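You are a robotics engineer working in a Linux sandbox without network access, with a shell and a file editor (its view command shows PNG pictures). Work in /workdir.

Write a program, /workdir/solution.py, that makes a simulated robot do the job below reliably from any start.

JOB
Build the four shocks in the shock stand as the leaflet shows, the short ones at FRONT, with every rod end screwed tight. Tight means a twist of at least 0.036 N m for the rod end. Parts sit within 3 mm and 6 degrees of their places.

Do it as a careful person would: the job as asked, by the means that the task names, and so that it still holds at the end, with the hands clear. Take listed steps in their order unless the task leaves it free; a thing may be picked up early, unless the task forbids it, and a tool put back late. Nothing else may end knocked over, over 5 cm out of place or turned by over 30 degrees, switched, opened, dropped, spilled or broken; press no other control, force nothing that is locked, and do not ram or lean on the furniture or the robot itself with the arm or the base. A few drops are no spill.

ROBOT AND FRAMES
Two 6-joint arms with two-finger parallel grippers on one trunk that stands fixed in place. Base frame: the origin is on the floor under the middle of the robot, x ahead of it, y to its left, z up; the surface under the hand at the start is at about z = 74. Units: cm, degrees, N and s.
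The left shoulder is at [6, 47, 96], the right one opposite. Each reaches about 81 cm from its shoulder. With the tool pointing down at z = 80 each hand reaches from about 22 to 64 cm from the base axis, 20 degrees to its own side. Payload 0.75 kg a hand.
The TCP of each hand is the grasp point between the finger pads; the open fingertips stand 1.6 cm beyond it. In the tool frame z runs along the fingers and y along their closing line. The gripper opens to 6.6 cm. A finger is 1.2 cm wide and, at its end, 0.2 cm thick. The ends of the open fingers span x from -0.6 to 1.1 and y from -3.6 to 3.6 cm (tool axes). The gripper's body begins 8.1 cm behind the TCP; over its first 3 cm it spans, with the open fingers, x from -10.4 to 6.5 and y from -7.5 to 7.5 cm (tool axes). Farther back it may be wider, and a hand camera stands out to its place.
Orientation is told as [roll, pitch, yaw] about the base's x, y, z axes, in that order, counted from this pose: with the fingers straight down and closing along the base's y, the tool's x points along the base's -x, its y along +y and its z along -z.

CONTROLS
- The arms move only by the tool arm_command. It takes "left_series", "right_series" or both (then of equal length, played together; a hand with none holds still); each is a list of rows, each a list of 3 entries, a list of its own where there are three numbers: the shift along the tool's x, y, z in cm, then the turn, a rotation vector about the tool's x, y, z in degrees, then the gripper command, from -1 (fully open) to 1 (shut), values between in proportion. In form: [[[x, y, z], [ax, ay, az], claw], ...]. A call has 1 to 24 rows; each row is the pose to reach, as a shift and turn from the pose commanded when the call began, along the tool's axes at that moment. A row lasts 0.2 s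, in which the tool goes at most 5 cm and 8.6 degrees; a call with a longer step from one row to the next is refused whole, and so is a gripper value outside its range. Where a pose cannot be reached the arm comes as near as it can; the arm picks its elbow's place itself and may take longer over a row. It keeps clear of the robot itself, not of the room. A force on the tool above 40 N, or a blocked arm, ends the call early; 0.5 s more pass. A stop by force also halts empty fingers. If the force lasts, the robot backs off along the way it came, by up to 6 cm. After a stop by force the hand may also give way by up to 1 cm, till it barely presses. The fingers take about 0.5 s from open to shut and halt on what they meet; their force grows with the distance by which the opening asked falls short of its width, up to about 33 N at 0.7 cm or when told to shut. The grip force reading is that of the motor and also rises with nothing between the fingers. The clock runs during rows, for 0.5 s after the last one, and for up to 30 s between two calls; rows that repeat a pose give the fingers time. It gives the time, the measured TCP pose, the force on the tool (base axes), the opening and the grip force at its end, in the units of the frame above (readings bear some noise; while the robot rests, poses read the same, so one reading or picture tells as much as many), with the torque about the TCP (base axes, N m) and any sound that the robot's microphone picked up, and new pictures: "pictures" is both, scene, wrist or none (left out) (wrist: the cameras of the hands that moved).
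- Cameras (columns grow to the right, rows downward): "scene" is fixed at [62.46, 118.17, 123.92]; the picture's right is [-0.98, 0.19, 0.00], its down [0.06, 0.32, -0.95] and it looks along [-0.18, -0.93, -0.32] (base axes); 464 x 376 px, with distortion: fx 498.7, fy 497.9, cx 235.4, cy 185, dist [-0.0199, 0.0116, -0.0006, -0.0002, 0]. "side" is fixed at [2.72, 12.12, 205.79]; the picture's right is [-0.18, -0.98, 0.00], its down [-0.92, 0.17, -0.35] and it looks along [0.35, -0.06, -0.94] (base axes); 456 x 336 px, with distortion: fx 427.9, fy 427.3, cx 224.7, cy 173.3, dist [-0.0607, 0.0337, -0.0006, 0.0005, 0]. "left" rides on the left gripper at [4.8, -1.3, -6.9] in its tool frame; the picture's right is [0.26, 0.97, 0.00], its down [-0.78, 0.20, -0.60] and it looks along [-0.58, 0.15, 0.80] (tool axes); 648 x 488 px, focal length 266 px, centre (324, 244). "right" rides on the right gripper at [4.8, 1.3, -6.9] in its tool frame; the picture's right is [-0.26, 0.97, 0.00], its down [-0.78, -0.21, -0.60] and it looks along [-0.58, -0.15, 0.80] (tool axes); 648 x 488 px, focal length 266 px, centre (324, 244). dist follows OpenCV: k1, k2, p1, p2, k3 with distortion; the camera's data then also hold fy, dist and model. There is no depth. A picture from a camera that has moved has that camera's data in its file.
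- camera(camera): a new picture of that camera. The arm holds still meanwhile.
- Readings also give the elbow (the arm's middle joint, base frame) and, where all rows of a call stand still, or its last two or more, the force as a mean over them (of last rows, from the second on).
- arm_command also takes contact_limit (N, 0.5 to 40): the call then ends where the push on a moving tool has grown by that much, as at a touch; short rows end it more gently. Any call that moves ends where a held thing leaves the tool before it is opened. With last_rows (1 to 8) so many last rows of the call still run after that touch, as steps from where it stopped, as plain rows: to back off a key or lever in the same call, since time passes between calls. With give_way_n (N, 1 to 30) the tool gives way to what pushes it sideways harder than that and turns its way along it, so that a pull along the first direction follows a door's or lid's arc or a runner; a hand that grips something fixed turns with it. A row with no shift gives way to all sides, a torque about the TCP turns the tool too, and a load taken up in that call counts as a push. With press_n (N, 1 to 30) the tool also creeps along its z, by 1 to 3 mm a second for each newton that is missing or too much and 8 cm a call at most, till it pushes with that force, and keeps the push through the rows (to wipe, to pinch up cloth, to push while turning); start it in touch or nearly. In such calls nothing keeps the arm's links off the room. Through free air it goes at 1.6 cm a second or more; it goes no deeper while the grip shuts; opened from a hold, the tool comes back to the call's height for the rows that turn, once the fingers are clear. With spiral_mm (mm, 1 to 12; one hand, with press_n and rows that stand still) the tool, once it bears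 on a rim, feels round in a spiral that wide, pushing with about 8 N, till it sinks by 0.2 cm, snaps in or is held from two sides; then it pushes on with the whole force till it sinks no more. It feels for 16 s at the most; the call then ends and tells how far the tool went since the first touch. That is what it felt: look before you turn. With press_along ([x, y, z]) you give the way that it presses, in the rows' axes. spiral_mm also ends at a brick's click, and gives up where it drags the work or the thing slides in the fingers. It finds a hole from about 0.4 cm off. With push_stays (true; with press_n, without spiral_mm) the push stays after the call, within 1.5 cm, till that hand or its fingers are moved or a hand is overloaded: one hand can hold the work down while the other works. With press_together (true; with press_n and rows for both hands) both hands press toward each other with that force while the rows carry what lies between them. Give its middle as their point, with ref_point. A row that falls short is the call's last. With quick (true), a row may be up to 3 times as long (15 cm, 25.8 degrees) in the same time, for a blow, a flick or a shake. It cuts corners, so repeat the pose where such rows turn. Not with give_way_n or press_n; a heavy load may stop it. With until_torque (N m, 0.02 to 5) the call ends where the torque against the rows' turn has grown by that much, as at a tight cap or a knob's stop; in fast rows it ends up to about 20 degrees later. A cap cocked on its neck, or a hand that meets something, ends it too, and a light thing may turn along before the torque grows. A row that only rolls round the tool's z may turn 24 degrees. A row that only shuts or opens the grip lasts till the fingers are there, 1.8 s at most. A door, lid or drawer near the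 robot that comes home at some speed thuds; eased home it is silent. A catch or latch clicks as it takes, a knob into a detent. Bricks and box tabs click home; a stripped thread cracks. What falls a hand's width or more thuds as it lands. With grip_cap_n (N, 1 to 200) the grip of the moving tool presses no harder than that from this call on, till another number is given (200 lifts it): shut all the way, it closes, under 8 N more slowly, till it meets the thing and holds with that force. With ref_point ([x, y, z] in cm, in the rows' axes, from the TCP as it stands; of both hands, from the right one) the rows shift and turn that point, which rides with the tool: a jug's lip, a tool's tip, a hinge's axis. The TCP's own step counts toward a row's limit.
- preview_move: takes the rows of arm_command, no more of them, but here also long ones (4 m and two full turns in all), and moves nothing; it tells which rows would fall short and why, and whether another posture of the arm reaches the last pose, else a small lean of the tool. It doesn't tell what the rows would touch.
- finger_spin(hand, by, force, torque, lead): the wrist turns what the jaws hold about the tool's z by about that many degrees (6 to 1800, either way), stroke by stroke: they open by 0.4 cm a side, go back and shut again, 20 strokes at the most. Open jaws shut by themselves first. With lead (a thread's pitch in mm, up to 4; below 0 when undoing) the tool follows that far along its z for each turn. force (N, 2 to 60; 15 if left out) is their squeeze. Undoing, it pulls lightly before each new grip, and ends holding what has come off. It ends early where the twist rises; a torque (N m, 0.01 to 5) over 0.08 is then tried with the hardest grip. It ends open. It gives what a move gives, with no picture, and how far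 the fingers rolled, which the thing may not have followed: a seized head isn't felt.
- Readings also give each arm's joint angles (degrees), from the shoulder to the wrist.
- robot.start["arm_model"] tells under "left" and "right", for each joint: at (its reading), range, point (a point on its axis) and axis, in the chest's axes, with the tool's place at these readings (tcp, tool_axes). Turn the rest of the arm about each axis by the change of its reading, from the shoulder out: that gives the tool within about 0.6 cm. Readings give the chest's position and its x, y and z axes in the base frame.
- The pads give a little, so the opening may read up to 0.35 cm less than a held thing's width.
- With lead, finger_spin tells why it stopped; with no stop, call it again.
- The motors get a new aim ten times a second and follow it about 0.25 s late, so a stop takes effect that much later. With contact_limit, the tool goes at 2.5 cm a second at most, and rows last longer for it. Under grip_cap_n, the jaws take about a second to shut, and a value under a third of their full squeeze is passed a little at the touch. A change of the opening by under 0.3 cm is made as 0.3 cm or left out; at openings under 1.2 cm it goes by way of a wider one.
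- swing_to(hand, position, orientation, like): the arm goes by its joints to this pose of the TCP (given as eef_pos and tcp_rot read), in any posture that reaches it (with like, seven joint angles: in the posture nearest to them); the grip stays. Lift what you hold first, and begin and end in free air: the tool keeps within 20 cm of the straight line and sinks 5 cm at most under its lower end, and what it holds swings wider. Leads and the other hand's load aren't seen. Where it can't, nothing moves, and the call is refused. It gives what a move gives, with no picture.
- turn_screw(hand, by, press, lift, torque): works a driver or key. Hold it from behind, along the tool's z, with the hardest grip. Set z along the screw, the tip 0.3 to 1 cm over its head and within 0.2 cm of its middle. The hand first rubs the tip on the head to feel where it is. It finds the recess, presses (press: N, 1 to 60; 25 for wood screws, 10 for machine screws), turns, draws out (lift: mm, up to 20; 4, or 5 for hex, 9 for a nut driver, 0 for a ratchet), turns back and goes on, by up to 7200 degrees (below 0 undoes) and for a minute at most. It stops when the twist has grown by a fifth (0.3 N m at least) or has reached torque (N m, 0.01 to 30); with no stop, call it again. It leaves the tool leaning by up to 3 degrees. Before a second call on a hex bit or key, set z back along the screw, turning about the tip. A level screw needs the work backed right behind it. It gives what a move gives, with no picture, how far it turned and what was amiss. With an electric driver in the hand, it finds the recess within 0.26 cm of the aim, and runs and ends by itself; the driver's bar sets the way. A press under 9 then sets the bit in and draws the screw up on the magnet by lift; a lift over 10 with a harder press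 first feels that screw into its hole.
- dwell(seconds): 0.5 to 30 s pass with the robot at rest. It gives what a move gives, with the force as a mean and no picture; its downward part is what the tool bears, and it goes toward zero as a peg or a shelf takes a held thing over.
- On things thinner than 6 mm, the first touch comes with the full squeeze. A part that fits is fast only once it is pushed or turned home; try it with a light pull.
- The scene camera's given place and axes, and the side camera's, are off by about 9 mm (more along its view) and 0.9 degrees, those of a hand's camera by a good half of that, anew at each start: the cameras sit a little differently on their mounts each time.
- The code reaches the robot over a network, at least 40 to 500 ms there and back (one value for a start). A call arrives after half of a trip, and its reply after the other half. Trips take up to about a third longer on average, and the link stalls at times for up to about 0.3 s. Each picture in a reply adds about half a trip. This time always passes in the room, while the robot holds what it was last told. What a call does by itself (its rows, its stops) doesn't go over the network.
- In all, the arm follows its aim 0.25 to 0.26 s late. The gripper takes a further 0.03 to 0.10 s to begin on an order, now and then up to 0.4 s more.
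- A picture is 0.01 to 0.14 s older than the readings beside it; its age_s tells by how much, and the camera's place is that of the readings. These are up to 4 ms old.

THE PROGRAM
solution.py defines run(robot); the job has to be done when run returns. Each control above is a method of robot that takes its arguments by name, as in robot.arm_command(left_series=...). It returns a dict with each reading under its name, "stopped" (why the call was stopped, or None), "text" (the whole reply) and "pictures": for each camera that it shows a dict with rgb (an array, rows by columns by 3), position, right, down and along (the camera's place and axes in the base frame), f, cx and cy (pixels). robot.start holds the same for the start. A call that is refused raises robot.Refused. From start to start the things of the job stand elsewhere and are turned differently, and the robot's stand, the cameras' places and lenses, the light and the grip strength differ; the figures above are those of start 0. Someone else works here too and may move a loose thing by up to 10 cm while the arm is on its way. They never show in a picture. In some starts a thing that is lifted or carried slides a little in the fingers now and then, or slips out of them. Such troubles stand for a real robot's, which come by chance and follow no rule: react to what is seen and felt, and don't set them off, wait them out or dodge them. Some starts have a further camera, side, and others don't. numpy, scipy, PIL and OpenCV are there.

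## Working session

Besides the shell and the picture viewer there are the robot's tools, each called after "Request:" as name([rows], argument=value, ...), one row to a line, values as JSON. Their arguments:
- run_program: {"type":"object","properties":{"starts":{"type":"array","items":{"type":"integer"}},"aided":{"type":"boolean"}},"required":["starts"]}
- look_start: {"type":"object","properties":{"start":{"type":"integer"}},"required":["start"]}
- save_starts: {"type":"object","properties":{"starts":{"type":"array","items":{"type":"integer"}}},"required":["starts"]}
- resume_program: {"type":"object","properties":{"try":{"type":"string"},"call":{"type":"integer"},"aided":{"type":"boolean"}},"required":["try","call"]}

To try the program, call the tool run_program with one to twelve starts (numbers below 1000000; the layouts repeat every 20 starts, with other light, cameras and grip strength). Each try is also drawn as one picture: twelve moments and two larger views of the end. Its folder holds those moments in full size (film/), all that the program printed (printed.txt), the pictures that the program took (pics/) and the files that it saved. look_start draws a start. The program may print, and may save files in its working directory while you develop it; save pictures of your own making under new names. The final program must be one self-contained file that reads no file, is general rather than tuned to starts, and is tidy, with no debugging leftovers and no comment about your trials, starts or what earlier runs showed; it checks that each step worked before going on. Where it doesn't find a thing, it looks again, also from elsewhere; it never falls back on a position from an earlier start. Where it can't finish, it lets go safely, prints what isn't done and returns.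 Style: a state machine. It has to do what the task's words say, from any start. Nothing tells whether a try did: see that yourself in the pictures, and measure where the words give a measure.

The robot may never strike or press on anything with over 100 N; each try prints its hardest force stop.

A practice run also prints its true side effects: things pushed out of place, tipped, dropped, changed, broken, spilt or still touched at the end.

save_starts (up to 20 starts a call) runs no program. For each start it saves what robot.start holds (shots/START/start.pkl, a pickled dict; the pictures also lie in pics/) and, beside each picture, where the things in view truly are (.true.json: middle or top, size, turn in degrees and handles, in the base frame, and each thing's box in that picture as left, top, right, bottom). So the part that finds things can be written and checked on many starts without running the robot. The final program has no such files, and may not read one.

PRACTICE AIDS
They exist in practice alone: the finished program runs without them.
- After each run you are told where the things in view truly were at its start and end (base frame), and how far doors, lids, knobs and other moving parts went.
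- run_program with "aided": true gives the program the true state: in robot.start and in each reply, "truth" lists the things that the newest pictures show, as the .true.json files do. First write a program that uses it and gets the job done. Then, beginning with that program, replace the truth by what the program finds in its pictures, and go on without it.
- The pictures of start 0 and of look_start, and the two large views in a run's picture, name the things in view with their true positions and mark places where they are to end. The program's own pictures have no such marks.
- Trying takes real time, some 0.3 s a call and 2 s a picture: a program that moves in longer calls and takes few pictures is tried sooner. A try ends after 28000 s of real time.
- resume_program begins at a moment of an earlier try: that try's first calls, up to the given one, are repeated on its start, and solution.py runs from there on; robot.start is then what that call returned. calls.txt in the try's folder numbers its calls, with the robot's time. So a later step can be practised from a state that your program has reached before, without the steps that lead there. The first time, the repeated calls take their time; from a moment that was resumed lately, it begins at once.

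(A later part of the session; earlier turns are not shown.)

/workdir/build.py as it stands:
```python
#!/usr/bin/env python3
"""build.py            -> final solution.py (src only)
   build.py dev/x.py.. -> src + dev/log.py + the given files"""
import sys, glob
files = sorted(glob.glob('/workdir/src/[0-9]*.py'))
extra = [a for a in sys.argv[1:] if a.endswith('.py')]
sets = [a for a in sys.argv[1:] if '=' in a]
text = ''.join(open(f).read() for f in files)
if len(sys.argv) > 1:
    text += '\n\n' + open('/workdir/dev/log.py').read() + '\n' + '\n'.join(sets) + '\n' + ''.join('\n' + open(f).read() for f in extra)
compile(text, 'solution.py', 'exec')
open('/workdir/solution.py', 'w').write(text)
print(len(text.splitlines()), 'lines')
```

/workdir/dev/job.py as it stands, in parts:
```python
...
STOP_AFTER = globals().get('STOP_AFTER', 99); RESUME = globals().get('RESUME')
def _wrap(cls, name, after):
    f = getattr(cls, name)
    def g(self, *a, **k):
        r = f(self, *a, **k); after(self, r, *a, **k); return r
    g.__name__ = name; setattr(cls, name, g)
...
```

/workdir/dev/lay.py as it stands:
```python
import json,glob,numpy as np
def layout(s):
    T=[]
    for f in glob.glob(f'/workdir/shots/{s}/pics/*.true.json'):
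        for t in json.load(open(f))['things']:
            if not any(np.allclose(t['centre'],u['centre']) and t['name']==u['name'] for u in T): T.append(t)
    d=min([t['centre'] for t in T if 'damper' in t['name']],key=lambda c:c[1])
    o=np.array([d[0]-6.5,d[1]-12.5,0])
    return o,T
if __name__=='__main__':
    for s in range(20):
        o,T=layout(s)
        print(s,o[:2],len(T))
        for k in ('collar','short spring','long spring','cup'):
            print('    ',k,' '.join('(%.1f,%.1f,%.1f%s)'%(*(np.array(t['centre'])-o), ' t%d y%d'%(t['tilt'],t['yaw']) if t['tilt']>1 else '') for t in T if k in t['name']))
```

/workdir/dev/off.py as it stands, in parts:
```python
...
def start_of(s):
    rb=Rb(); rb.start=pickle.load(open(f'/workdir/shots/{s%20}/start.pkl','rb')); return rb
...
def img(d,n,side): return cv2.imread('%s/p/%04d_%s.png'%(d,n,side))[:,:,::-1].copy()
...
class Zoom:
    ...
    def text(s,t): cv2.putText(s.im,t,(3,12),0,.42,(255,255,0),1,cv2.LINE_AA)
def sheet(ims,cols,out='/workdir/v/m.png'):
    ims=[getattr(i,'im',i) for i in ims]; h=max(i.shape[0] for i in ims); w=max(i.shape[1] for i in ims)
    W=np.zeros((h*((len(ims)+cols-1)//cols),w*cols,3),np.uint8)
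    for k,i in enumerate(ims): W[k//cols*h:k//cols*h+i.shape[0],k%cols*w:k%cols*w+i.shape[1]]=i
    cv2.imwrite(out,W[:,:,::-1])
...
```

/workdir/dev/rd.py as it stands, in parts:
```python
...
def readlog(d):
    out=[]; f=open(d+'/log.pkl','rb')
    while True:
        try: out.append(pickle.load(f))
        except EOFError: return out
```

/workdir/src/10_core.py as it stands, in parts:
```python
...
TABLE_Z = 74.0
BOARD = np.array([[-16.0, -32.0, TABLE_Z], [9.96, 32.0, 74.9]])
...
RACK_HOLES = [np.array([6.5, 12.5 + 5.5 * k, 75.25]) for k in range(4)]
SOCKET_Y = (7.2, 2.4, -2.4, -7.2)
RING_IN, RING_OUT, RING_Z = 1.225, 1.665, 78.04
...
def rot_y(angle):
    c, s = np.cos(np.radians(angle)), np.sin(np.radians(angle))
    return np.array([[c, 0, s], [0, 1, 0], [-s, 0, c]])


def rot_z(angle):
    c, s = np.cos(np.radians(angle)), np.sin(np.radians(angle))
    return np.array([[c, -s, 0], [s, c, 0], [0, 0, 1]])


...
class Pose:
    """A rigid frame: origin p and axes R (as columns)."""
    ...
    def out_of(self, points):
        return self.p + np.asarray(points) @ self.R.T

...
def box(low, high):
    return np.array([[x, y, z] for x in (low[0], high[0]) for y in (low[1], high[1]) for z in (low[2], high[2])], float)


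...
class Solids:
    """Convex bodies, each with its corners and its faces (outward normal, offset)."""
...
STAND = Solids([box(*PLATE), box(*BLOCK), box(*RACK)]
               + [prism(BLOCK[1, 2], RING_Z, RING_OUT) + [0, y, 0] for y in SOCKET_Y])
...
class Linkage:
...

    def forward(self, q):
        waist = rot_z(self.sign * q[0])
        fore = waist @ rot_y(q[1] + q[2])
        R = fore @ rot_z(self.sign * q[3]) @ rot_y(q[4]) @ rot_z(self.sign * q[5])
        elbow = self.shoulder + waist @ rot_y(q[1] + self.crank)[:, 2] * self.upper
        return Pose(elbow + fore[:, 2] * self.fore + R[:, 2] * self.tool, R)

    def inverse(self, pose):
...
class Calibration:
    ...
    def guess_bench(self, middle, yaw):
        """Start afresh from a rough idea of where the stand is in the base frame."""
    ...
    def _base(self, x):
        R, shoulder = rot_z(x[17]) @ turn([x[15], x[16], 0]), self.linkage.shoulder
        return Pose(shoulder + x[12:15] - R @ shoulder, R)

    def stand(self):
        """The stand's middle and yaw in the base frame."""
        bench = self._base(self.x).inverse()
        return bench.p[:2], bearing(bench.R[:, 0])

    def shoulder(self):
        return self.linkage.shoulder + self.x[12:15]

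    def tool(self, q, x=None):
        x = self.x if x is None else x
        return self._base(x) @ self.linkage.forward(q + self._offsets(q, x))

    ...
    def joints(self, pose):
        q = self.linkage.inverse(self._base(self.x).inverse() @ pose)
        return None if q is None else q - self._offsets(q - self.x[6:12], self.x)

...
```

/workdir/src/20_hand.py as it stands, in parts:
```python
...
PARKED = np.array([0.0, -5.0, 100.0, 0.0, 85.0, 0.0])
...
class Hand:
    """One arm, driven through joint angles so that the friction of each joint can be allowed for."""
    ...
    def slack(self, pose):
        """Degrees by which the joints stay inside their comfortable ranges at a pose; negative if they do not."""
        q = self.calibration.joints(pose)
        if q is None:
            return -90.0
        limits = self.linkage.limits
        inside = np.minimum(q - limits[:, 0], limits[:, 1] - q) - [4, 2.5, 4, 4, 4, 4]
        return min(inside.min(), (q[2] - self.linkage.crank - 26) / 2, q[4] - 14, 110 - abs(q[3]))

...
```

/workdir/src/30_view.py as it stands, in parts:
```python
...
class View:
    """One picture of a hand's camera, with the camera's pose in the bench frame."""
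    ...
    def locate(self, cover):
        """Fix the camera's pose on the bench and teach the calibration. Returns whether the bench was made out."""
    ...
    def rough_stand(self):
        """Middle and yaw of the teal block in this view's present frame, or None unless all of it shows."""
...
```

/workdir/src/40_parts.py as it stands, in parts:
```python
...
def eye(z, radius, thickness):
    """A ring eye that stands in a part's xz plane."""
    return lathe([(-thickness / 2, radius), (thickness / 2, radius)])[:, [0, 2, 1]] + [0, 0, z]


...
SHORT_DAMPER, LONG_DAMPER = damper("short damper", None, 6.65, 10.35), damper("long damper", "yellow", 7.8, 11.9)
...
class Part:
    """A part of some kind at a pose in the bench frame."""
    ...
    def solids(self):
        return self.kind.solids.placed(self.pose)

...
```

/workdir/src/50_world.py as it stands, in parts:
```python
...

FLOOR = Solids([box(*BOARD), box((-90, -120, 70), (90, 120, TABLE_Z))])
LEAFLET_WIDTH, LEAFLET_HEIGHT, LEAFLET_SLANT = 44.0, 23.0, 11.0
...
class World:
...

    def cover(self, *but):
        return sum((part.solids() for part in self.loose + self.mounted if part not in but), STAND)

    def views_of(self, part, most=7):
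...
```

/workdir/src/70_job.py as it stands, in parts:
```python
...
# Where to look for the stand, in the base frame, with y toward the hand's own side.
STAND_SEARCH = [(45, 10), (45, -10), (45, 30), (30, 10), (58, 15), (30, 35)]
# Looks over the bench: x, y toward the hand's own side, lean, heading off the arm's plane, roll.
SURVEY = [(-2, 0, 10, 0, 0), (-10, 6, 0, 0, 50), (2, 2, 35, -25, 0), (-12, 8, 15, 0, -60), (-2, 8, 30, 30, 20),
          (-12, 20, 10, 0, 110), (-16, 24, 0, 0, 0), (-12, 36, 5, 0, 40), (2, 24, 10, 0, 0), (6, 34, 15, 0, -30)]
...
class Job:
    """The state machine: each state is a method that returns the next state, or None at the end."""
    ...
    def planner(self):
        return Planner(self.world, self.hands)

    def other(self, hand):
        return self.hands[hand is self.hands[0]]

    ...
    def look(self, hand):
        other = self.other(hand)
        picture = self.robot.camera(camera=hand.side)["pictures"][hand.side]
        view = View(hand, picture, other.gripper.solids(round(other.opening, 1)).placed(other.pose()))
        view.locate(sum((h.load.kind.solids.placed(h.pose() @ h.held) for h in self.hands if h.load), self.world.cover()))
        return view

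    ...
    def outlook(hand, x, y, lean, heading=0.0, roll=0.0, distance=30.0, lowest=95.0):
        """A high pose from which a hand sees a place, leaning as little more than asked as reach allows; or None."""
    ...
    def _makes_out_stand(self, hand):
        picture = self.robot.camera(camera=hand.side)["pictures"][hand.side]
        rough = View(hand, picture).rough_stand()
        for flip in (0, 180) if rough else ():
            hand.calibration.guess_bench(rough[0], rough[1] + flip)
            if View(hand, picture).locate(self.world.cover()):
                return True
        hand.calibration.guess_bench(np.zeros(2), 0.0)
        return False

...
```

```bash
cd /workdir; cut -c1-250 runs/011_start0/log.txt | head -70; echo; cut -c1-250 runs/011_start2/log.txt | head -30
```

```text
[0 0] == find_stand
[2 4]    move l 10 to [ 39.2   47.   103.82] miss [0.2  0.04 0.05] dq [-0.08  0.53 -0.69  0.01  0.4  -0.09] F [2.3, -0.1, 0.2] T [0.04, 0.03, 0.05] op 6.6 0.1 
[5 9]    move r 7 to [ 36.46 -13.16 102.88] miss [ 0.04 -0.05 -0.01] dq [-0.09 -0.06  0.11  0.01 -0.11 -0.11] F [1.5, 1.1, 0.3] T [0.04, 0.04, 0.07] op 6.6 0.0 
[7 13]    move r 11 to [ 35.81   4.03 102.18] miss [-0.07 -0.04  0.11] dq [ 0.07 -0.19  0.15 -0.09  0.04 -0.02] F [3.9, 6.7, 2.8] T [-0.11, 0.02, -0.04] op 6.6 0.2 
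[9 18]    move r 17 to [ 35.9  -30.06 102.88] miss [0.1  0.07 0.1 ] dq [-0.    0.03 -0.17  0.   -0.13  0.1 ] F [3.0, 3.1, 1.4] T [-0.1, 0.09, -0.05] op 6.6 0.0 
[11 22]    move r 11 to [ 22.44 -15.07 102.88] miss [ 0.   -0.1  -0.16] dq [-0.08 -0.08  0.39  0.01 -0.25 -0.24] F [-0.2, -0.7, -1.9] T [0.02, 0.07, 0.09] op 6.6 0.1 
[13 26]    move r 12 to [ 49.   -16.34 102.88] miss [-0.17 -0.13  0.15] dq [-0.02 -0.32  0.19  0.08  0.35 -0.18] F [-4.9, -3.7, -3.1] T [0.03, -0.04, -0.08] op 6.6 0.1 
[15 33] stopped: stopped in row 23 (right hand): the arm was blocked (upper arm on something outside); the commanded pose is now the measured one
[15 33] SETBACK the right arm stopped: stopped in row 23 (right hand): the arm was blocked (upper arm on something outside); the commanded pose is now the measured one
[15 33] == recover
[15 33] == survey
[17 39]    move r 18 to [-1.43 -4.59 97.95] miss [-0.02 -0.06  0.1 ] dq [-0.02 -0.13 -0.03  0.16  0.18 -0.22] F [1.6, -5.6, -2.2] T [0.06, 0.04, 0.06] op 6.6 0.0 
[18 39]    look r False 0 0.00 [0. 0. 0. 0. 0. 0.]
[19 42]    move r 11 to [-9.37 -6.44 98.42] miss [ 1.76  0.47 -0.07] dq [-2.37 -1.56  2.41 -0.07 -2.81 10.87] F [1.8, -7.7, -2.2] T [0.09, 0.04, -0.08] op 6.6 0.1 
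[20 42]    look r False 0 0.00 [0. 0. 0. 0. 0. 0.]
[22 48]    move r 13 to [  9.   -14.64  94.91] miss [0.23 0.02 0.13] dq [-0.3  -0.07 -0.28 -0.45  0.21  0.14] F [1.8, 2.5, -0.4] T [-0.07, -0.04, 0.12] op 6.6 0.0 
[23 48]    look r False 0 0.00 [0. 0. 0. 0. 0. 0.]
[24 54]    move r 22 to [-10.17 -13.74  97.61] miss [ 0.05 -0.06 -0.12] dq [-0.03  0.07  0.12 -0.    0.05 -0.2 ] F [1.7, -4.2, -2.2] T [0.07, 0.09, 0.04] op 6.6 0.0 
[25 54]    look r False 0 0.00 [0. 0. 0. 0. 0. 0.]
[26 57]    move r 9 to [ -5.7  -19.28  95.03] miss [0.01 0.21 0.11] dq [-0.37  0.13 -0.35  0.17 -0.11 -0.55] F [0.2, 1.9, -0.2] T [-0.02, 0.08, 0.1] op 6.6 0.2 
[27 57]    look r False 0 0.00 [0. 0. 0. 0. 0. 0.]
[29 66]    move r 27 to [ -9.23 -22.77  98.09] miss [ 0.1   0.05 -0.04] dq [-0.28  0.03  0.04  0.09 -0.03 -0.22] F [0.1, 1.7, -0.7] T [-0.05, -0.02, 0.05] op 6.6 0.1 
[30 66]    look r False 0 0.00 [0. 0. 0. 0. 0. 0.]
[31 71]    move r 18 to [-15.64 -24.68  98.42] miss [-0.    0.02 -0.09] dq [ 0.02  0.2  -0.04 -0.08  0.02 -0.16] F [-1.1, 1.4, -0.3] T [0.0, 0.08, 0.03] op 6.6 0.0 
[32 71]    look r False 0 0.00 [0. 0. 0. 0. 0. 0.]
[33 75]    move r 10 to [ -9.58 -37.12  98.27] miss [-0.05 -0.06 -0.13] dq [0.2  0.38 0.01 0.03 0.   0.08] F [-0.7, -1.4, -2.3] T [0.13, 0.01, -0.01] op 6.6 0.1 
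[34 75]    look r False 0 0.00 [0. 0. 0. 0. 0. 0.]
[35 78] stopped: stopped in row 10 (right hand): the arm was blocked (upper arm on something outside); the commanded pose is now the measured one
[35 78] SETBACK the right arm stopped: stopped in row 10 (right hand): the arm was blocked (upper arm on something outside); the commanded pose is now the measured one
[35 78] == recover
[35 78] == survey
[37 84]    move r 15 to [-1.43 -4.59 97.95] miss [ 0.23 -0.13 -0.06] dq [-0.25 -0.34  0.6  -0.04 -0.36 -0.2 ] F [0.5, -3.0, -2.5] T [0.08, 0.06, 0.02] op 6.6 0.0 
[38 84]    look r False 0 0.00 [0. 0. 0. 0. 0. 0.]
[39 87]    move r 11 to [-9.37 -6.44 98.42] miss [ 1.79  0.54 -0.27] dq [-2.53 -1.43  2.63  0.13 -3.23 11.37] F [3.3, -7.5, -2.5] T [0.1, 0.11, -0.11] op 6.6 0.1 
[40 87]    look r False 0 0.00 [0. 0. 0. 0. 0. 0.]
[42 93]    move r 13 to [  9.   -14.64  94.91] miss [0.15 0.   0.11] dq [-0.29 -0.14 -0.06  0.04  0.08 -0.14] F [-1.0, -1.4, 0.6] T [-0.02, -0.07, -0.07] op 6.6 0.0 
[43 93]    look r False 0 0.00 [0. 0. 0. 0. 0. 0.]
[44 99]    move r 22 to [-10.17 -13.74  97.61] miss [ 0.05 -0.11  0.04] dq [-0.01 -0.07 -0.07  0.03  0.45 -0.1 ] F [1.4, -2.2, -2.0] T [-0.04, 0.04, 0.04] op 6.6 0.0 
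[45 99]    look r False 0 0.00 [0. 0. 0. 0. 0. 0.]
[46 103]    move r 9 to [ -5.7  -19.28  95.03] miss [ 0.02  0.01 -0.05] dq [ 0.01 -0.02  0.18 -0.25 -0.22  0.05] F [-1.4, 1.8, -1.6] T [0.03, 0.11, 0.0] op 6.6 0.0 
[47 103]    look r False 0 0.00 [0. 0. 0. 0. 0. 0.]
[49 111]    move r 27 to [ -9.23 -22.77  98.09] miss [-0.   -0.14  0.  ] dq [ 0.1  -0.29  0.26  0.09 -0.06  0.37] F [-2.3, 0.7, -0.5] T [-0.08, -0.06, -0.11] op 6.6 0.0 
[50 111]    look r False 0 0.00 [0. 0. 0. 0. 0. 0.]
[51 116]    move r 18 to [-15.64 -24.68  98.42] miss [0.16 0.09 0.05] dq [-0.25 -0.02 -0.07 -0.11  0.24 -0.29] F [1.6, -2.0, -1.2] T [0.1, -0.01, 0.01] op 6.6 0.1 
[52 116]    look r False 0 0.00 [0. 0. 0. 0. 0. 0.]
[53 120]    move r 10 to [ -9.58 -37.12  98.27] miss [ 0.05 -0.07  0.02] dq [ 0.08 -0.22  0.08  0.04  0.09 -0.18] F [-2.7, -0.5, -0.8] T [0.02, 0.08, -0.12] op 6.6 0.0 
[54 120]    look r False 0 0.00 [0. 0. 0. 0. 0. 0.]
[55 124] stopped: stopped in row 10 (right hand): the arm was blocked (upper arm on something outside); the commanded pose is now the measured one
[55 124] SETBACK the right arm stopped: stopped in row 10 (right hand): the arm was blocked (upper arm on something outside); the commanded pose is now the measured one
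[55 124] == recover
[55 124] == survey
[57 129]    move r 15 to [-1.43 -4.59 97.95] miss [ 0.16 -0.16  0.07] dq [-0.18 -0.46  0.5   0.03 -0.19 -0.03] F [0.9, -1.6, -0.6] T [-0.01, 0.04, 0.07] op 6.6 0.0 
[58 129]    look r False 0 0.00 [0. 0. 0. 0. 0. 0.]
[59 132]    move r 12 to [-9.37 -6.44 98.42] miss [ 1.69  0.43 -0.23] dq [-2.34 -1.56  2.74  0.09 -3.17 11.57] F [3.0, -7.1, -2.1] T [0.08, 0.03, -0.07] op 6.6 0.1 
[60 132]    look r False 0 0.00 [0. 0. 0. 0. 0. 0.]
[62 138]    move r 13 to [  9.   -14.64  94.91] miss [-0.09 -0.09  0.08] dq [-0.01 -0.28  0.13  0.12  0.2   0.04] F [2.6, 2.3, 0.7] T [-0.02, 0.1, 0.1] op 6.6 0.0 
[63 138]    look r False 0 0.00 [0. 0. 0. 0. 0. 0.]
[64 144]    move r 22 to [-10.17 -13.74  97.61] miss [ 0.13 -0.12 -0.1 ] dq [-0.2  -0.07  0.23  0.21  0.15 -0.58] F [0.3, -1.0, -1.2] T [-0.09, 0.05, 0.04] op 6.6 0.3 
[65 144]    look r False 0 0.00 [0. 0. 0. 0. 0. 0.]
[66 148]    move r 9 to [ -5.7  -19.28  95.03] miss [-0.1   0.11  0.07] dq [ 0.07  0.14 -0.22 -0.12 -0.04 -0.06] F [-2.7, 3.9, 0.6] T [-0.09, -0.08, -0.05] op 6.6 0.0 
[67 148]    look r False 0 0.00 [0. 0. 0. 0. 0. 0.]
[69 156]    move r 27 to [ -9.23 -22.77  98.09] miss [-0.1  -0.18  0.02] dq [ 0.24 -0.23  0.17  0.19  0.01  0.08] F [-0.8, -1.3, -0.5] T [0.05, -0.02, -0.05] op 6.6 0.1 
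[70 156]    look r False 0 0.00 [0. 0. 0. 0. 0. 0.]
[71 161]    move r 18 to [-15.64 -24.68  98.42] miss [ 0.15 -0.14 -0.03] dq [ 0.04 -0.23  0.3  -0.1   0.15 -0.15] F [4.7, -3.2, -3.9] T [0.01, 0.1, 0.03] op 6.6 0.0 
[72 161]    look r False 0 0.00 [0. 0. 0. 0. 0. 0.]
[73 165]    move r 10 to [ -9.58 -37.12  98.27] miss [-0.19  0.    0.  ] dq [ 0.08  0.36 -0.21  0.21 -0.15 -0.1 ] F [-2.7, 0.8, 0.5] T [-0.01, 0.04, -0.11] op 6.6 0.1 
[74 165]    look r False 0 0.00 [0. 0. 0. 0. 0. 0.]
[75 168] stopped: stopped in row 10 (right hand): the arm was blocked (upper arm on something outside); the commanded pose is now the measured one
[75 168] SETBACK the right arm stopped: stopped in row 10 (right hand): the arm was blocked (upper arm on something outside); the commanded pose is now the measured one
[75 168] == recover

[0 0] == find_stand
[2 6]    move l 20 to [ 39.21  47.   103.81] miss [0.16 0.03 0.04] dq [ 0.    0.19 -0.29 -0.08 -0.04 -0.04] F [5.5, -0.2, 4.0] T [-0.05, 0.11, 0.05] op 6.6 0.0 
[5 11]    move r 12 to [ 36.71 -13.24 102.93] miss [0.05 0.26 0.28] dq [ 0.16  0.07 -0.55 -0.   -0.03  0.12] F [2.2, 3.1, 1.7] T [0.08, -0.02, 0.01] op 6.6 0.1 
[7 14]    move r 11 to [ 36.06   4.01 102.24] miss [-0.14 -0.08  0.3 ] dq [ 0.11 -0.17 -0.29 -0.07  0.56  0.03] F [-3.9, -7.1, -2.9] T [-0.06, 0.01, -0.11] op 6.6 0.1 
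[9 19]    move r 17 to [ 36.1  -30.22 102.93] miss [0.16 0.04 0.02] dq [-0.06  0.24 -0.26 -0.07 -0.07 -0.01] F [6.5, 3.1, 2.6] T [-0.05, 0.12, 0.01] op 6.6 0.0 
[11 23]    move r 11 to [ 22.7  -15.09 102.93] miss [ 0.08 -0.09 -0.02] dq [-0.19 -0.04  0.08  0.01  0.02 -0.37] F [0.4, 0.9, -0.3] T [-0.1, 0.1, 0.05] op 6.6 0.0 
[13 27]    move r 12 to [ 49.22 -16.46 102.93] miss [-0.02 -0.23 -0.03] dq [-0.12 -0.28  0.49 -0.19 -0.1  -0.08] F [-3.0, -3.4, -2.2] T [0.02, 0.05, 0.04] op 6.6 0.1 
[15 32]    move r 21 to [ 21.12 -35.68 102.93] miss [0.16 0.11 0.09] dq [ 0.2   0.22 -0.21 -0.34 -0.23  0.  ] F [2.5, 3.7, 1.6] T [0.06, -0.05, -0.03] op 6.6 0.0 
[17 37]    move r 16 to [ 39.2  -47.   103.82] miss [-0.19 -0.1  -0.17] dq [-0.06 -0.24  0.58 -0.2  -0.21 -0.02] F [-4.6, 0.2, -2.9] T [-0.05, -0.08, -0.03] op 6.6 0.0 
[19 42]    move l 17 to [ 36.46  13.18 103.07] miss [-0.    0.02 -0.1 ] dq [ 0.   -0.04  0.27 -0.04 -0.26 -0.16] F [1.9, -2.1, 0.4] T [0.03, 0.11, -0.03] op 6.6 0.1 
[21 45]    move l 11 to [ 35.8   -4.01 102.37] miss [0.1  0.18 0.05] dq [-0.15 -0.11  0.08 -0.07  0.23 -0.19] F [-4.9, 9.7, -5.1] T [-0.08, -0.01, -0.08] op 6.6 0.0 
[23 50]    move l 17 to [ 35.89  30.08 103.07] miss [-0.1  -0.12  0.03] dq [ 0.29 -0.12  0.08 -0.06 -0.04  0.05] F [2.4, -2.9, 1.2] T [0.12, 0.06, -0.05] op 6.6 0.0 
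[25 54]    move l 11 to [ 22.44  15.09 103.07] miss [-0.02  0.18  0.04] dq [ 0.03 -0.19  0.1  -0.19  0.32  0.  ] F [-0.1, 0.7, 0.0] T [0.14, 0.04, -0.01] op 6.6 0.1 
[27 58]    move l 12 to [ 48.99  16.35 103.07] miss [-0.05  0.08  0.07] dq [-0.07 -0.22  0.22  0.08 -0.03 -0.17] F [-5.3, 3.7, -3.4] T [-0.06, -0.11, -0.03] op 6.6 0.0 
[29 63]    move l 21 to [ 20.9   35.56 103.07] miss [0.12 0.   0.08] dq [-0.15  0.11 -0.19 -0.12 -0.02 -0.36] F [1.4, -2.5, -0.4] T [-0.11, -0.05, 0.01] op 6.6 0.1 
[30 63] SETBACK the shock stand was not found
[30 63] end; real 92 s, cpu 2 s
```

View /workdir/runs/011_start0/film.png

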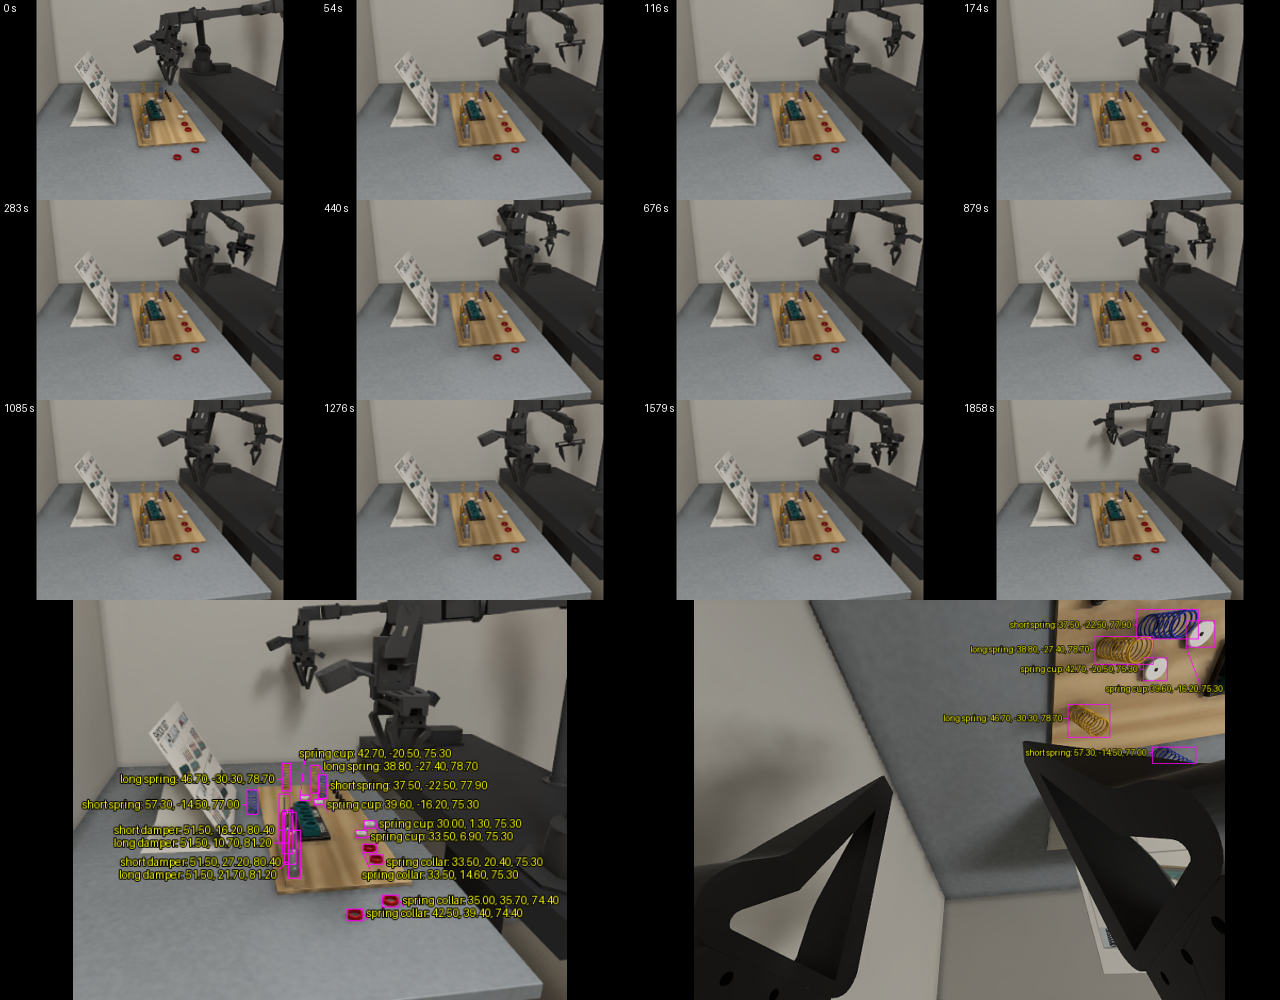

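```bash
cd /workdir && cat dev/rd.py; python3 - <<'E'
exec(open('/workdir/dev/off.py').read())
L=readlog('/workdir/runs/011_start0/log.pkl') if True else 0
for n,name,kw,rep in L:
    if isinstance(rep,dict) and rep.get('stopped') and n<120: print(n,rep['right_joint angles'],rep['right_elbow'],rep['right_eef_pos'],rep['right_contact_force'],rep['stopped'][:80])
    if n in (19,39): print(n,rep['right_joint angles'],rep['right_elbow'],rep['right_eef_pos'],rep['text'][-300:])
rb=start_of(0); rb.start=dict(L[0][3]); 
for s in ('left','right'): rb.start['pictures'][s]['rgb']=img('/workdir/runs/011_start0',0,s)
h=Hand(rb,'right'); pic=rb.start['pictures']['right']
print(View(h,pic).rough_stand())
print(h.linkage.limits)
E
```

```text
import pickle
def readlog(d):
    out=[]; f=open(d+'/log.pkl','rb')
    while True:
        try: out.append(pickle.load(f))
        except EOFError: return outTraceback (most recent call last):
  File "<stdin>", line 2, in <module>
  File "/workdir/dev/rd.py", line 3, in readlog
    out=[]; f=open(d+'/log.pkl','rb')
              ~~~~^^^^^^^^^^^^^^^^^^^
NotADirectoryError: [Errno 20] Not a directory: '/workdir/runs/011_start0/log.pkl/log.pkl'
```

```bash
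cd /workdir && python3 - <<'E'
exec(open('/workdir/dev/off.py').read())
L=readlog('/workdir/runs/011_start0')
for n,name,kw,rep in L:
    if isinstance(rep,dict) and rep.get('stopped') and n<120: print(n,rep['right_joint angles'],rep['right_elbow'],rep['right_eef_pos'],rep['right_contact_force'],rep['stopped'][:80])
    if n in (19,39): print(n,rep['right_joint angles'],rep['right_elbow'],rep['right_eef_pos'],rep['text'][-300:])
rb=start_of(0); rb.start=dict(L[0][3]); 
for s in ('left','right'): rb.start['pictures'][s]['rgb']=img('/workdir/runs/011_start0',0,s)
h=Hand(rb,'right'); pic=rb.start['pictures']['right']
print(View(h,pic).rough_stand())
print(h.linkage.limits)
E
```

```text
15 [46.7, -36.3, 0.0, 131.5, -11.0, 78.5, 41.9] [-2.91, -56.4, 123.7] [21.85, -35.63, 101.46] [4.2, 0.9, -0.9] stopped in row 23 (right hand): the arm was blocked (upper arm on something outs
19 [108.4, 14.0, 0.0, 86.3, -0.1, 77.8, -39.7] [1.89, -34.6, 123.69] [-7.61, -5.96, 98.35] : the arm would meet the robot's body; short by 0.7 cm and 5.0 degrees)
right joints allow a turn about the tool's z of: [210.0, -130.0]
chest position: [0.01, 0.02, 96.0]
chest axes: [[1.0, 0.0, 0.0], [0.0, 1.0, 0.0], [0.0, 0.0, 1.0]]
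hardest press of base, trunk or arm so far: 47 N
stops so far: 1
35 [130.4, -36.6, 0.0, 137.8, -0.3, 72.2, -21.6] [14.5, -57.0, 123.61] [-5.97, -32.78, 97.96] [-4.5, 0.9, -0.5] stopped in row 10 (right hand): the arm was blocked (upper arm on something outs
39 [108.2, 14.1, 0.0, 86.5, 0.1, 77.4, -39.2] [1.89, -34.6, 123.58] [-7.58, -5.89, 98.14] : the arm would meet the robot's body; short by 0.7 cm and 5.0 degrees)
right joints allow a turn about the tool's z of: [210.0, -130.0]
chest position: [0.01, 0.02, 96.0]
chest axes: [[1.0, 0.0, 0.0], [0.0, 1.0, 0.0], [0.0, 0.0, 1.0]]
hardest press of base, trunk or arm so far: 47 N
stops so far: 2
55 [131.7, -37.1, 0.0, 138.1, -0.2, 72.3, -21.7] [14.9, -56.99, 123.49] [-6.19, -33.19, 97.98] [-3.8, 0.7, -2.0] stopped in row 10 (right hand): the arm was blocked (upper arm on something outs
75 [131.4, -37.0, 0.0, 138.0, -0.2, 72.0, -21.0] [14.79, -57.0, 123.5] [-6.25, -32.99, 98.0] [-3.5, -0.3, -2.3] stopped in row 10 (right hand): the arm was blocked (upper arm on something outs
95 [132.0, -37.2, 0.0, 138.0, 0.0, 72.4, -22.4] [14.99, -56.99, 123.5] [-6.37, -33.27, 98.05] [-3.4, 1.0, -0.2] stopped in row 9 (right hand): the arm was blocked (upper arm on something outsi
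115 [131.8, -37.1, 0.0, 137.8, -0.1, 72.4, -22.9] [14.9, -57.0, 123.51] [-6.32, -33.17, 98.12] [-3.1, -0.2, -1.1] stopped in row 9 (right hand): the arm was blocked (upper arm on something outsi
(array([44.43, -2.46]), -3.2940292358398438)
[[-175.  175.]
 [-104.   70.]
 [   2.  178.]
 [-175.  175.]
 [-105.  126.]
 [-175.  175.]]
```

```bash
cd /workdir && python3 - <<'E'
exec(open('/workdir/dev/off.py').read())
ims=[]
for s in range(20):
    f=glob.glob(f'/workdir/shots/{s}/pics/*scene.png')[0]; im=cv2.imread(f)[:,:,::-1]
    z=Zoom(im,(0,0,464,376),.62,.9); z.text('%d %s'%(s,layout(s)[0][:2])); ims.append(z)
sheet(ims,5)
E
```

```text
(no output)
```

View /workdir/v/m.png

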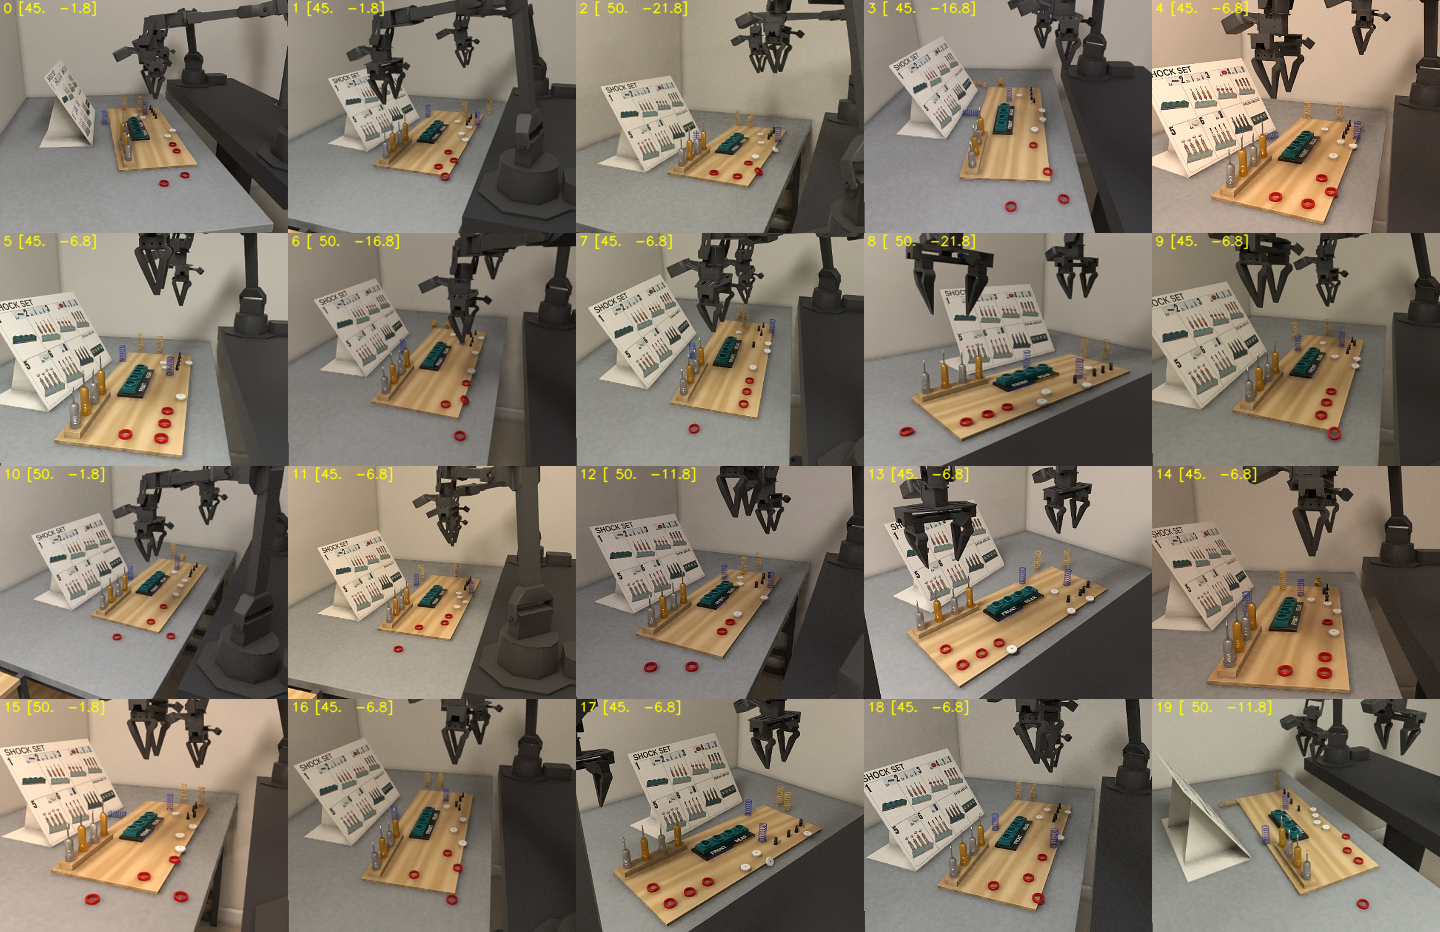

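```bash
cd /workdir && cat > dev/ed.py <<'E'
def sub(f,a,b,n=1):
    f=f if f.startswith('/') else '/workdir/'+([x for x in __import__('glob').glob('src/%s*'%f,root_dir='/workdir')] or [f])[0]
    s=open(f).read(); c=s.count(a); assert c>=1,(f,a); assert n==0 or c==1,(f,a,c); open(f,'w').write(s.replace(a,b))
E
python3 - <<'E'
exec(open('/workdir/dev/ed.py').read())
sub('50','''    def cover(self, *but):
        return sum((part.solids() for part in self.loose + self.mounted if part not in but), STAND)
''','''    def parts(self, *but):
        return sum((part.solids() for part in self.loose + self.mounted if part not in but), Solids())

    def cover(self, *but):
        return STAND + self.parts(*but)
''')
sub('70','if h.load), self.world.cover()))','if h.load), self.world.parts()))')
sub('70','.locate(self.world.cover())','.locate(self.world.parts())')
sub('10','''SOCKET_Y =''','''WALL_Y = -56.0
SOCKET_Y =''')
sub('10','''    def forward(self, q):
        waist = rot_z(self.sign * q[0])
        fore = waist @ rot_y(q[1] + q[2])
        R = fore @ rot_z(self.sign * q[3]) @ rot_y(q[4]) @ rot_z(self.sign * q[5])
        elbow = self.shoulder + waist @ rot_y(q[1] + self.crank)[:, 2] * self.upper
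        return Pose(elbow + fore[:, 2] * self.fore + R[:, 2] * self.tool, R)
''','''    def elbow(self, q):
        return self.shoulder + rot_z(self.sign * q[0]) @ rot_y(q[1] + self.crank)[:, 2] * self.upper

    def forward(self, q):
        fore = rot_z(self.sign * q[0]) @ rot_y(q[1] + q[2])
        R = fore @ rot_z(self.sign * q[3]) @ rot_y(q[4]) @ rot_z(self.sign * q[5])
        return Pose(self.elbow(q) + fore[:, 2] * self.fore + R[:, 2] * self.tool, R)
''')
sub('10','''    def tool(self, q, x=None):''','''    def elbow(self, q):
        return self._base(self.x).out_of(self.linkage.elbow(q))

    def tool(self, q, x=None):''')
sub('20','''q[4] - 14, 110 - abs(q[3]))''','''q[4] - 14, 110 - abs(q[3]),
                   3 * (self.calibration.elbow(q)[1] - WALL_Y - 4))''')
sub('50','''FLOOR = Solids([box(*BOARD), box((-90, -120, 70), (90, 120, TABLE_Z))])''','''FLOOR = Solids([box(*BOARD), box((-90, -120, 70), (90, 120, TABLE_Z)), box((-90, -90, 70), (90, WALL_Y, 150))])''')
sub('70','(45, 30), (30, 10), (58, 15), (30, 35)]','(45, 30), (32, 10), (58, 15)]')
sub('dev/job.py','''def _wrap(''','''MOST_SETBACKS = globals().get('SETBACKS', 6)
def _wrap(''')
E
python3 - <<'E'
exec(open('/workdir/dev/off.py').read())
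L=readlog('/workdir/runs/011_start0')
rb=start_of(0); rb.start=dict(L[0][3]); 
for s in ('left','right'): rb.start['pictures'][s]['rgb']=img('/workdir/runs/011_start0',0,s)
rb.camera=lambda camera: rb.start
job=Job(rb); job.world.loose = [Part(LONG_DAMPER, Pose(hole, np.eye(3))) for hole in RACK_HOLES]
h=job.hands[1]; print(job._makes_out_stand(h), h.calibration.stand()); job.hands[0].calibration.guess_bench(*h.calibration.stand())
job.hands[0].q=PARKED.copy()
for h in job.hands[::-1]:
  side=np.sign(h.calibration.shoulder()[1])
  for x,y,lean,heading,roll in SURVEY:
    p=job.outlook(h,x,side*y,lean,side*heading,side*roll); t0=time.time()
    path=p and job.planner().path(h,p,job.other(h).solids())
    print(h.side,x,y,p and p.p,p and h.joints(p),path and len(path),'%.2f'%(time.time()-t0))
    if path: h.q=path[-1]
  h.q=PARKED.copy()
E
python3 build.py dev/job.py STOP_AFTER=4
```

```text
True (array([45.62, -3.14]), np.float64(-3.947202841099532))
right -2 0 [-4.89 -3.51 97.8 ] [49.45 29.89 63.76  1.32 76.31 -0.68] 10 0.01
right -10 6 [-10.02  -6.72  98.26] [ 52.09  24.99  70.31   1.36  84.65 -51.4 ] 10 0.01
right 2 2 [ -2.25 -15.76  94.9 ] [ 28.15   8.55 108.85  36.9   40.74 -65.45] 9 0.01
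right -12 8 [-15.77 -12.59  97.46] [ 54.42   0.53 107.83   1.02  56.59  60.35] 20 0.01
right -2 8 [-13.23 -11.68  95.  ] [ 62.21   3.73 113.04 -29.38  46.49  45.37] 9 0.01
right -12 20 [-14.09 -23.3   97.92] [  41.53  -10.46  118.39    1.64   62.04 -112.5 ] 25 0.01
right -16 24 [-16.63 -24.35  98.26] [ 43.77  -9.03 115.65   1.35  73.34  -0.53] 19 0.01
right -12 36 [-14.29 -37.27  98.11] [ 18.28 -23.24 128.95   1.39  69.26 -41.64] 9 0.01
right 2 24 [ -2.03 -26.09  97.8 ] [ 26.44   3.86 102.29   1.27  63.82  -0.57] 10 0.01
right 6 34 [ -0.12 -35.24  97.37] [ 13.15  -2.27 111.37   1.03  55.88  30.13] 9 0.01
left -2 0 [-5.04  3.37 98.15] [53.14 43.03 39.39 -0.02 87.58  0.1 ] 17 0.01
left -10 6 [-9.97  6.63 98.6 ] [ 54.88  35.93  50.67   0.    93.4  -50.46] 10 0.01
left 2 2 [-2.96 15.37 94.92] [ 34.29  16.58  96.52  32.34  43.42 -59.07] 11 0.01
left -12 8 [-16.23  12.41  97.77] [56.57  7.56 97.69 -0.26 59.75 60.97] 20 0.01
left -2 8 [-13.47  10.95  95.26] [ 63.7   11.25 101.71 -28.5   48.86  41.49] 9 0.01
left -12 20 [-14.44  22.98  98.28] [  44.29   -1.5   107.36    0.2    64.15 -111.12] 24 0.01
left -16 24 [-16.54  24.34  98.6 ] [ 44.91  -0.02 104.35  -0.    75.67   0.15] 19 0.01
left -12 36 [-14.24  37.17  98.47] [ 23.32 -11.47 117.37   0.06  69.1  -40.69] 8 0.01
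left 2 24 [-2.08 26.01 98.15] [31.45 14.33 86.76 -0.02 68.91  0.13] 9 0.01
left 6 34 [-0.21 35.28 97.7 ] [19.71  8.42 96.67 -0.17 59.91 30.64] 8 0.01
1971 lines
```

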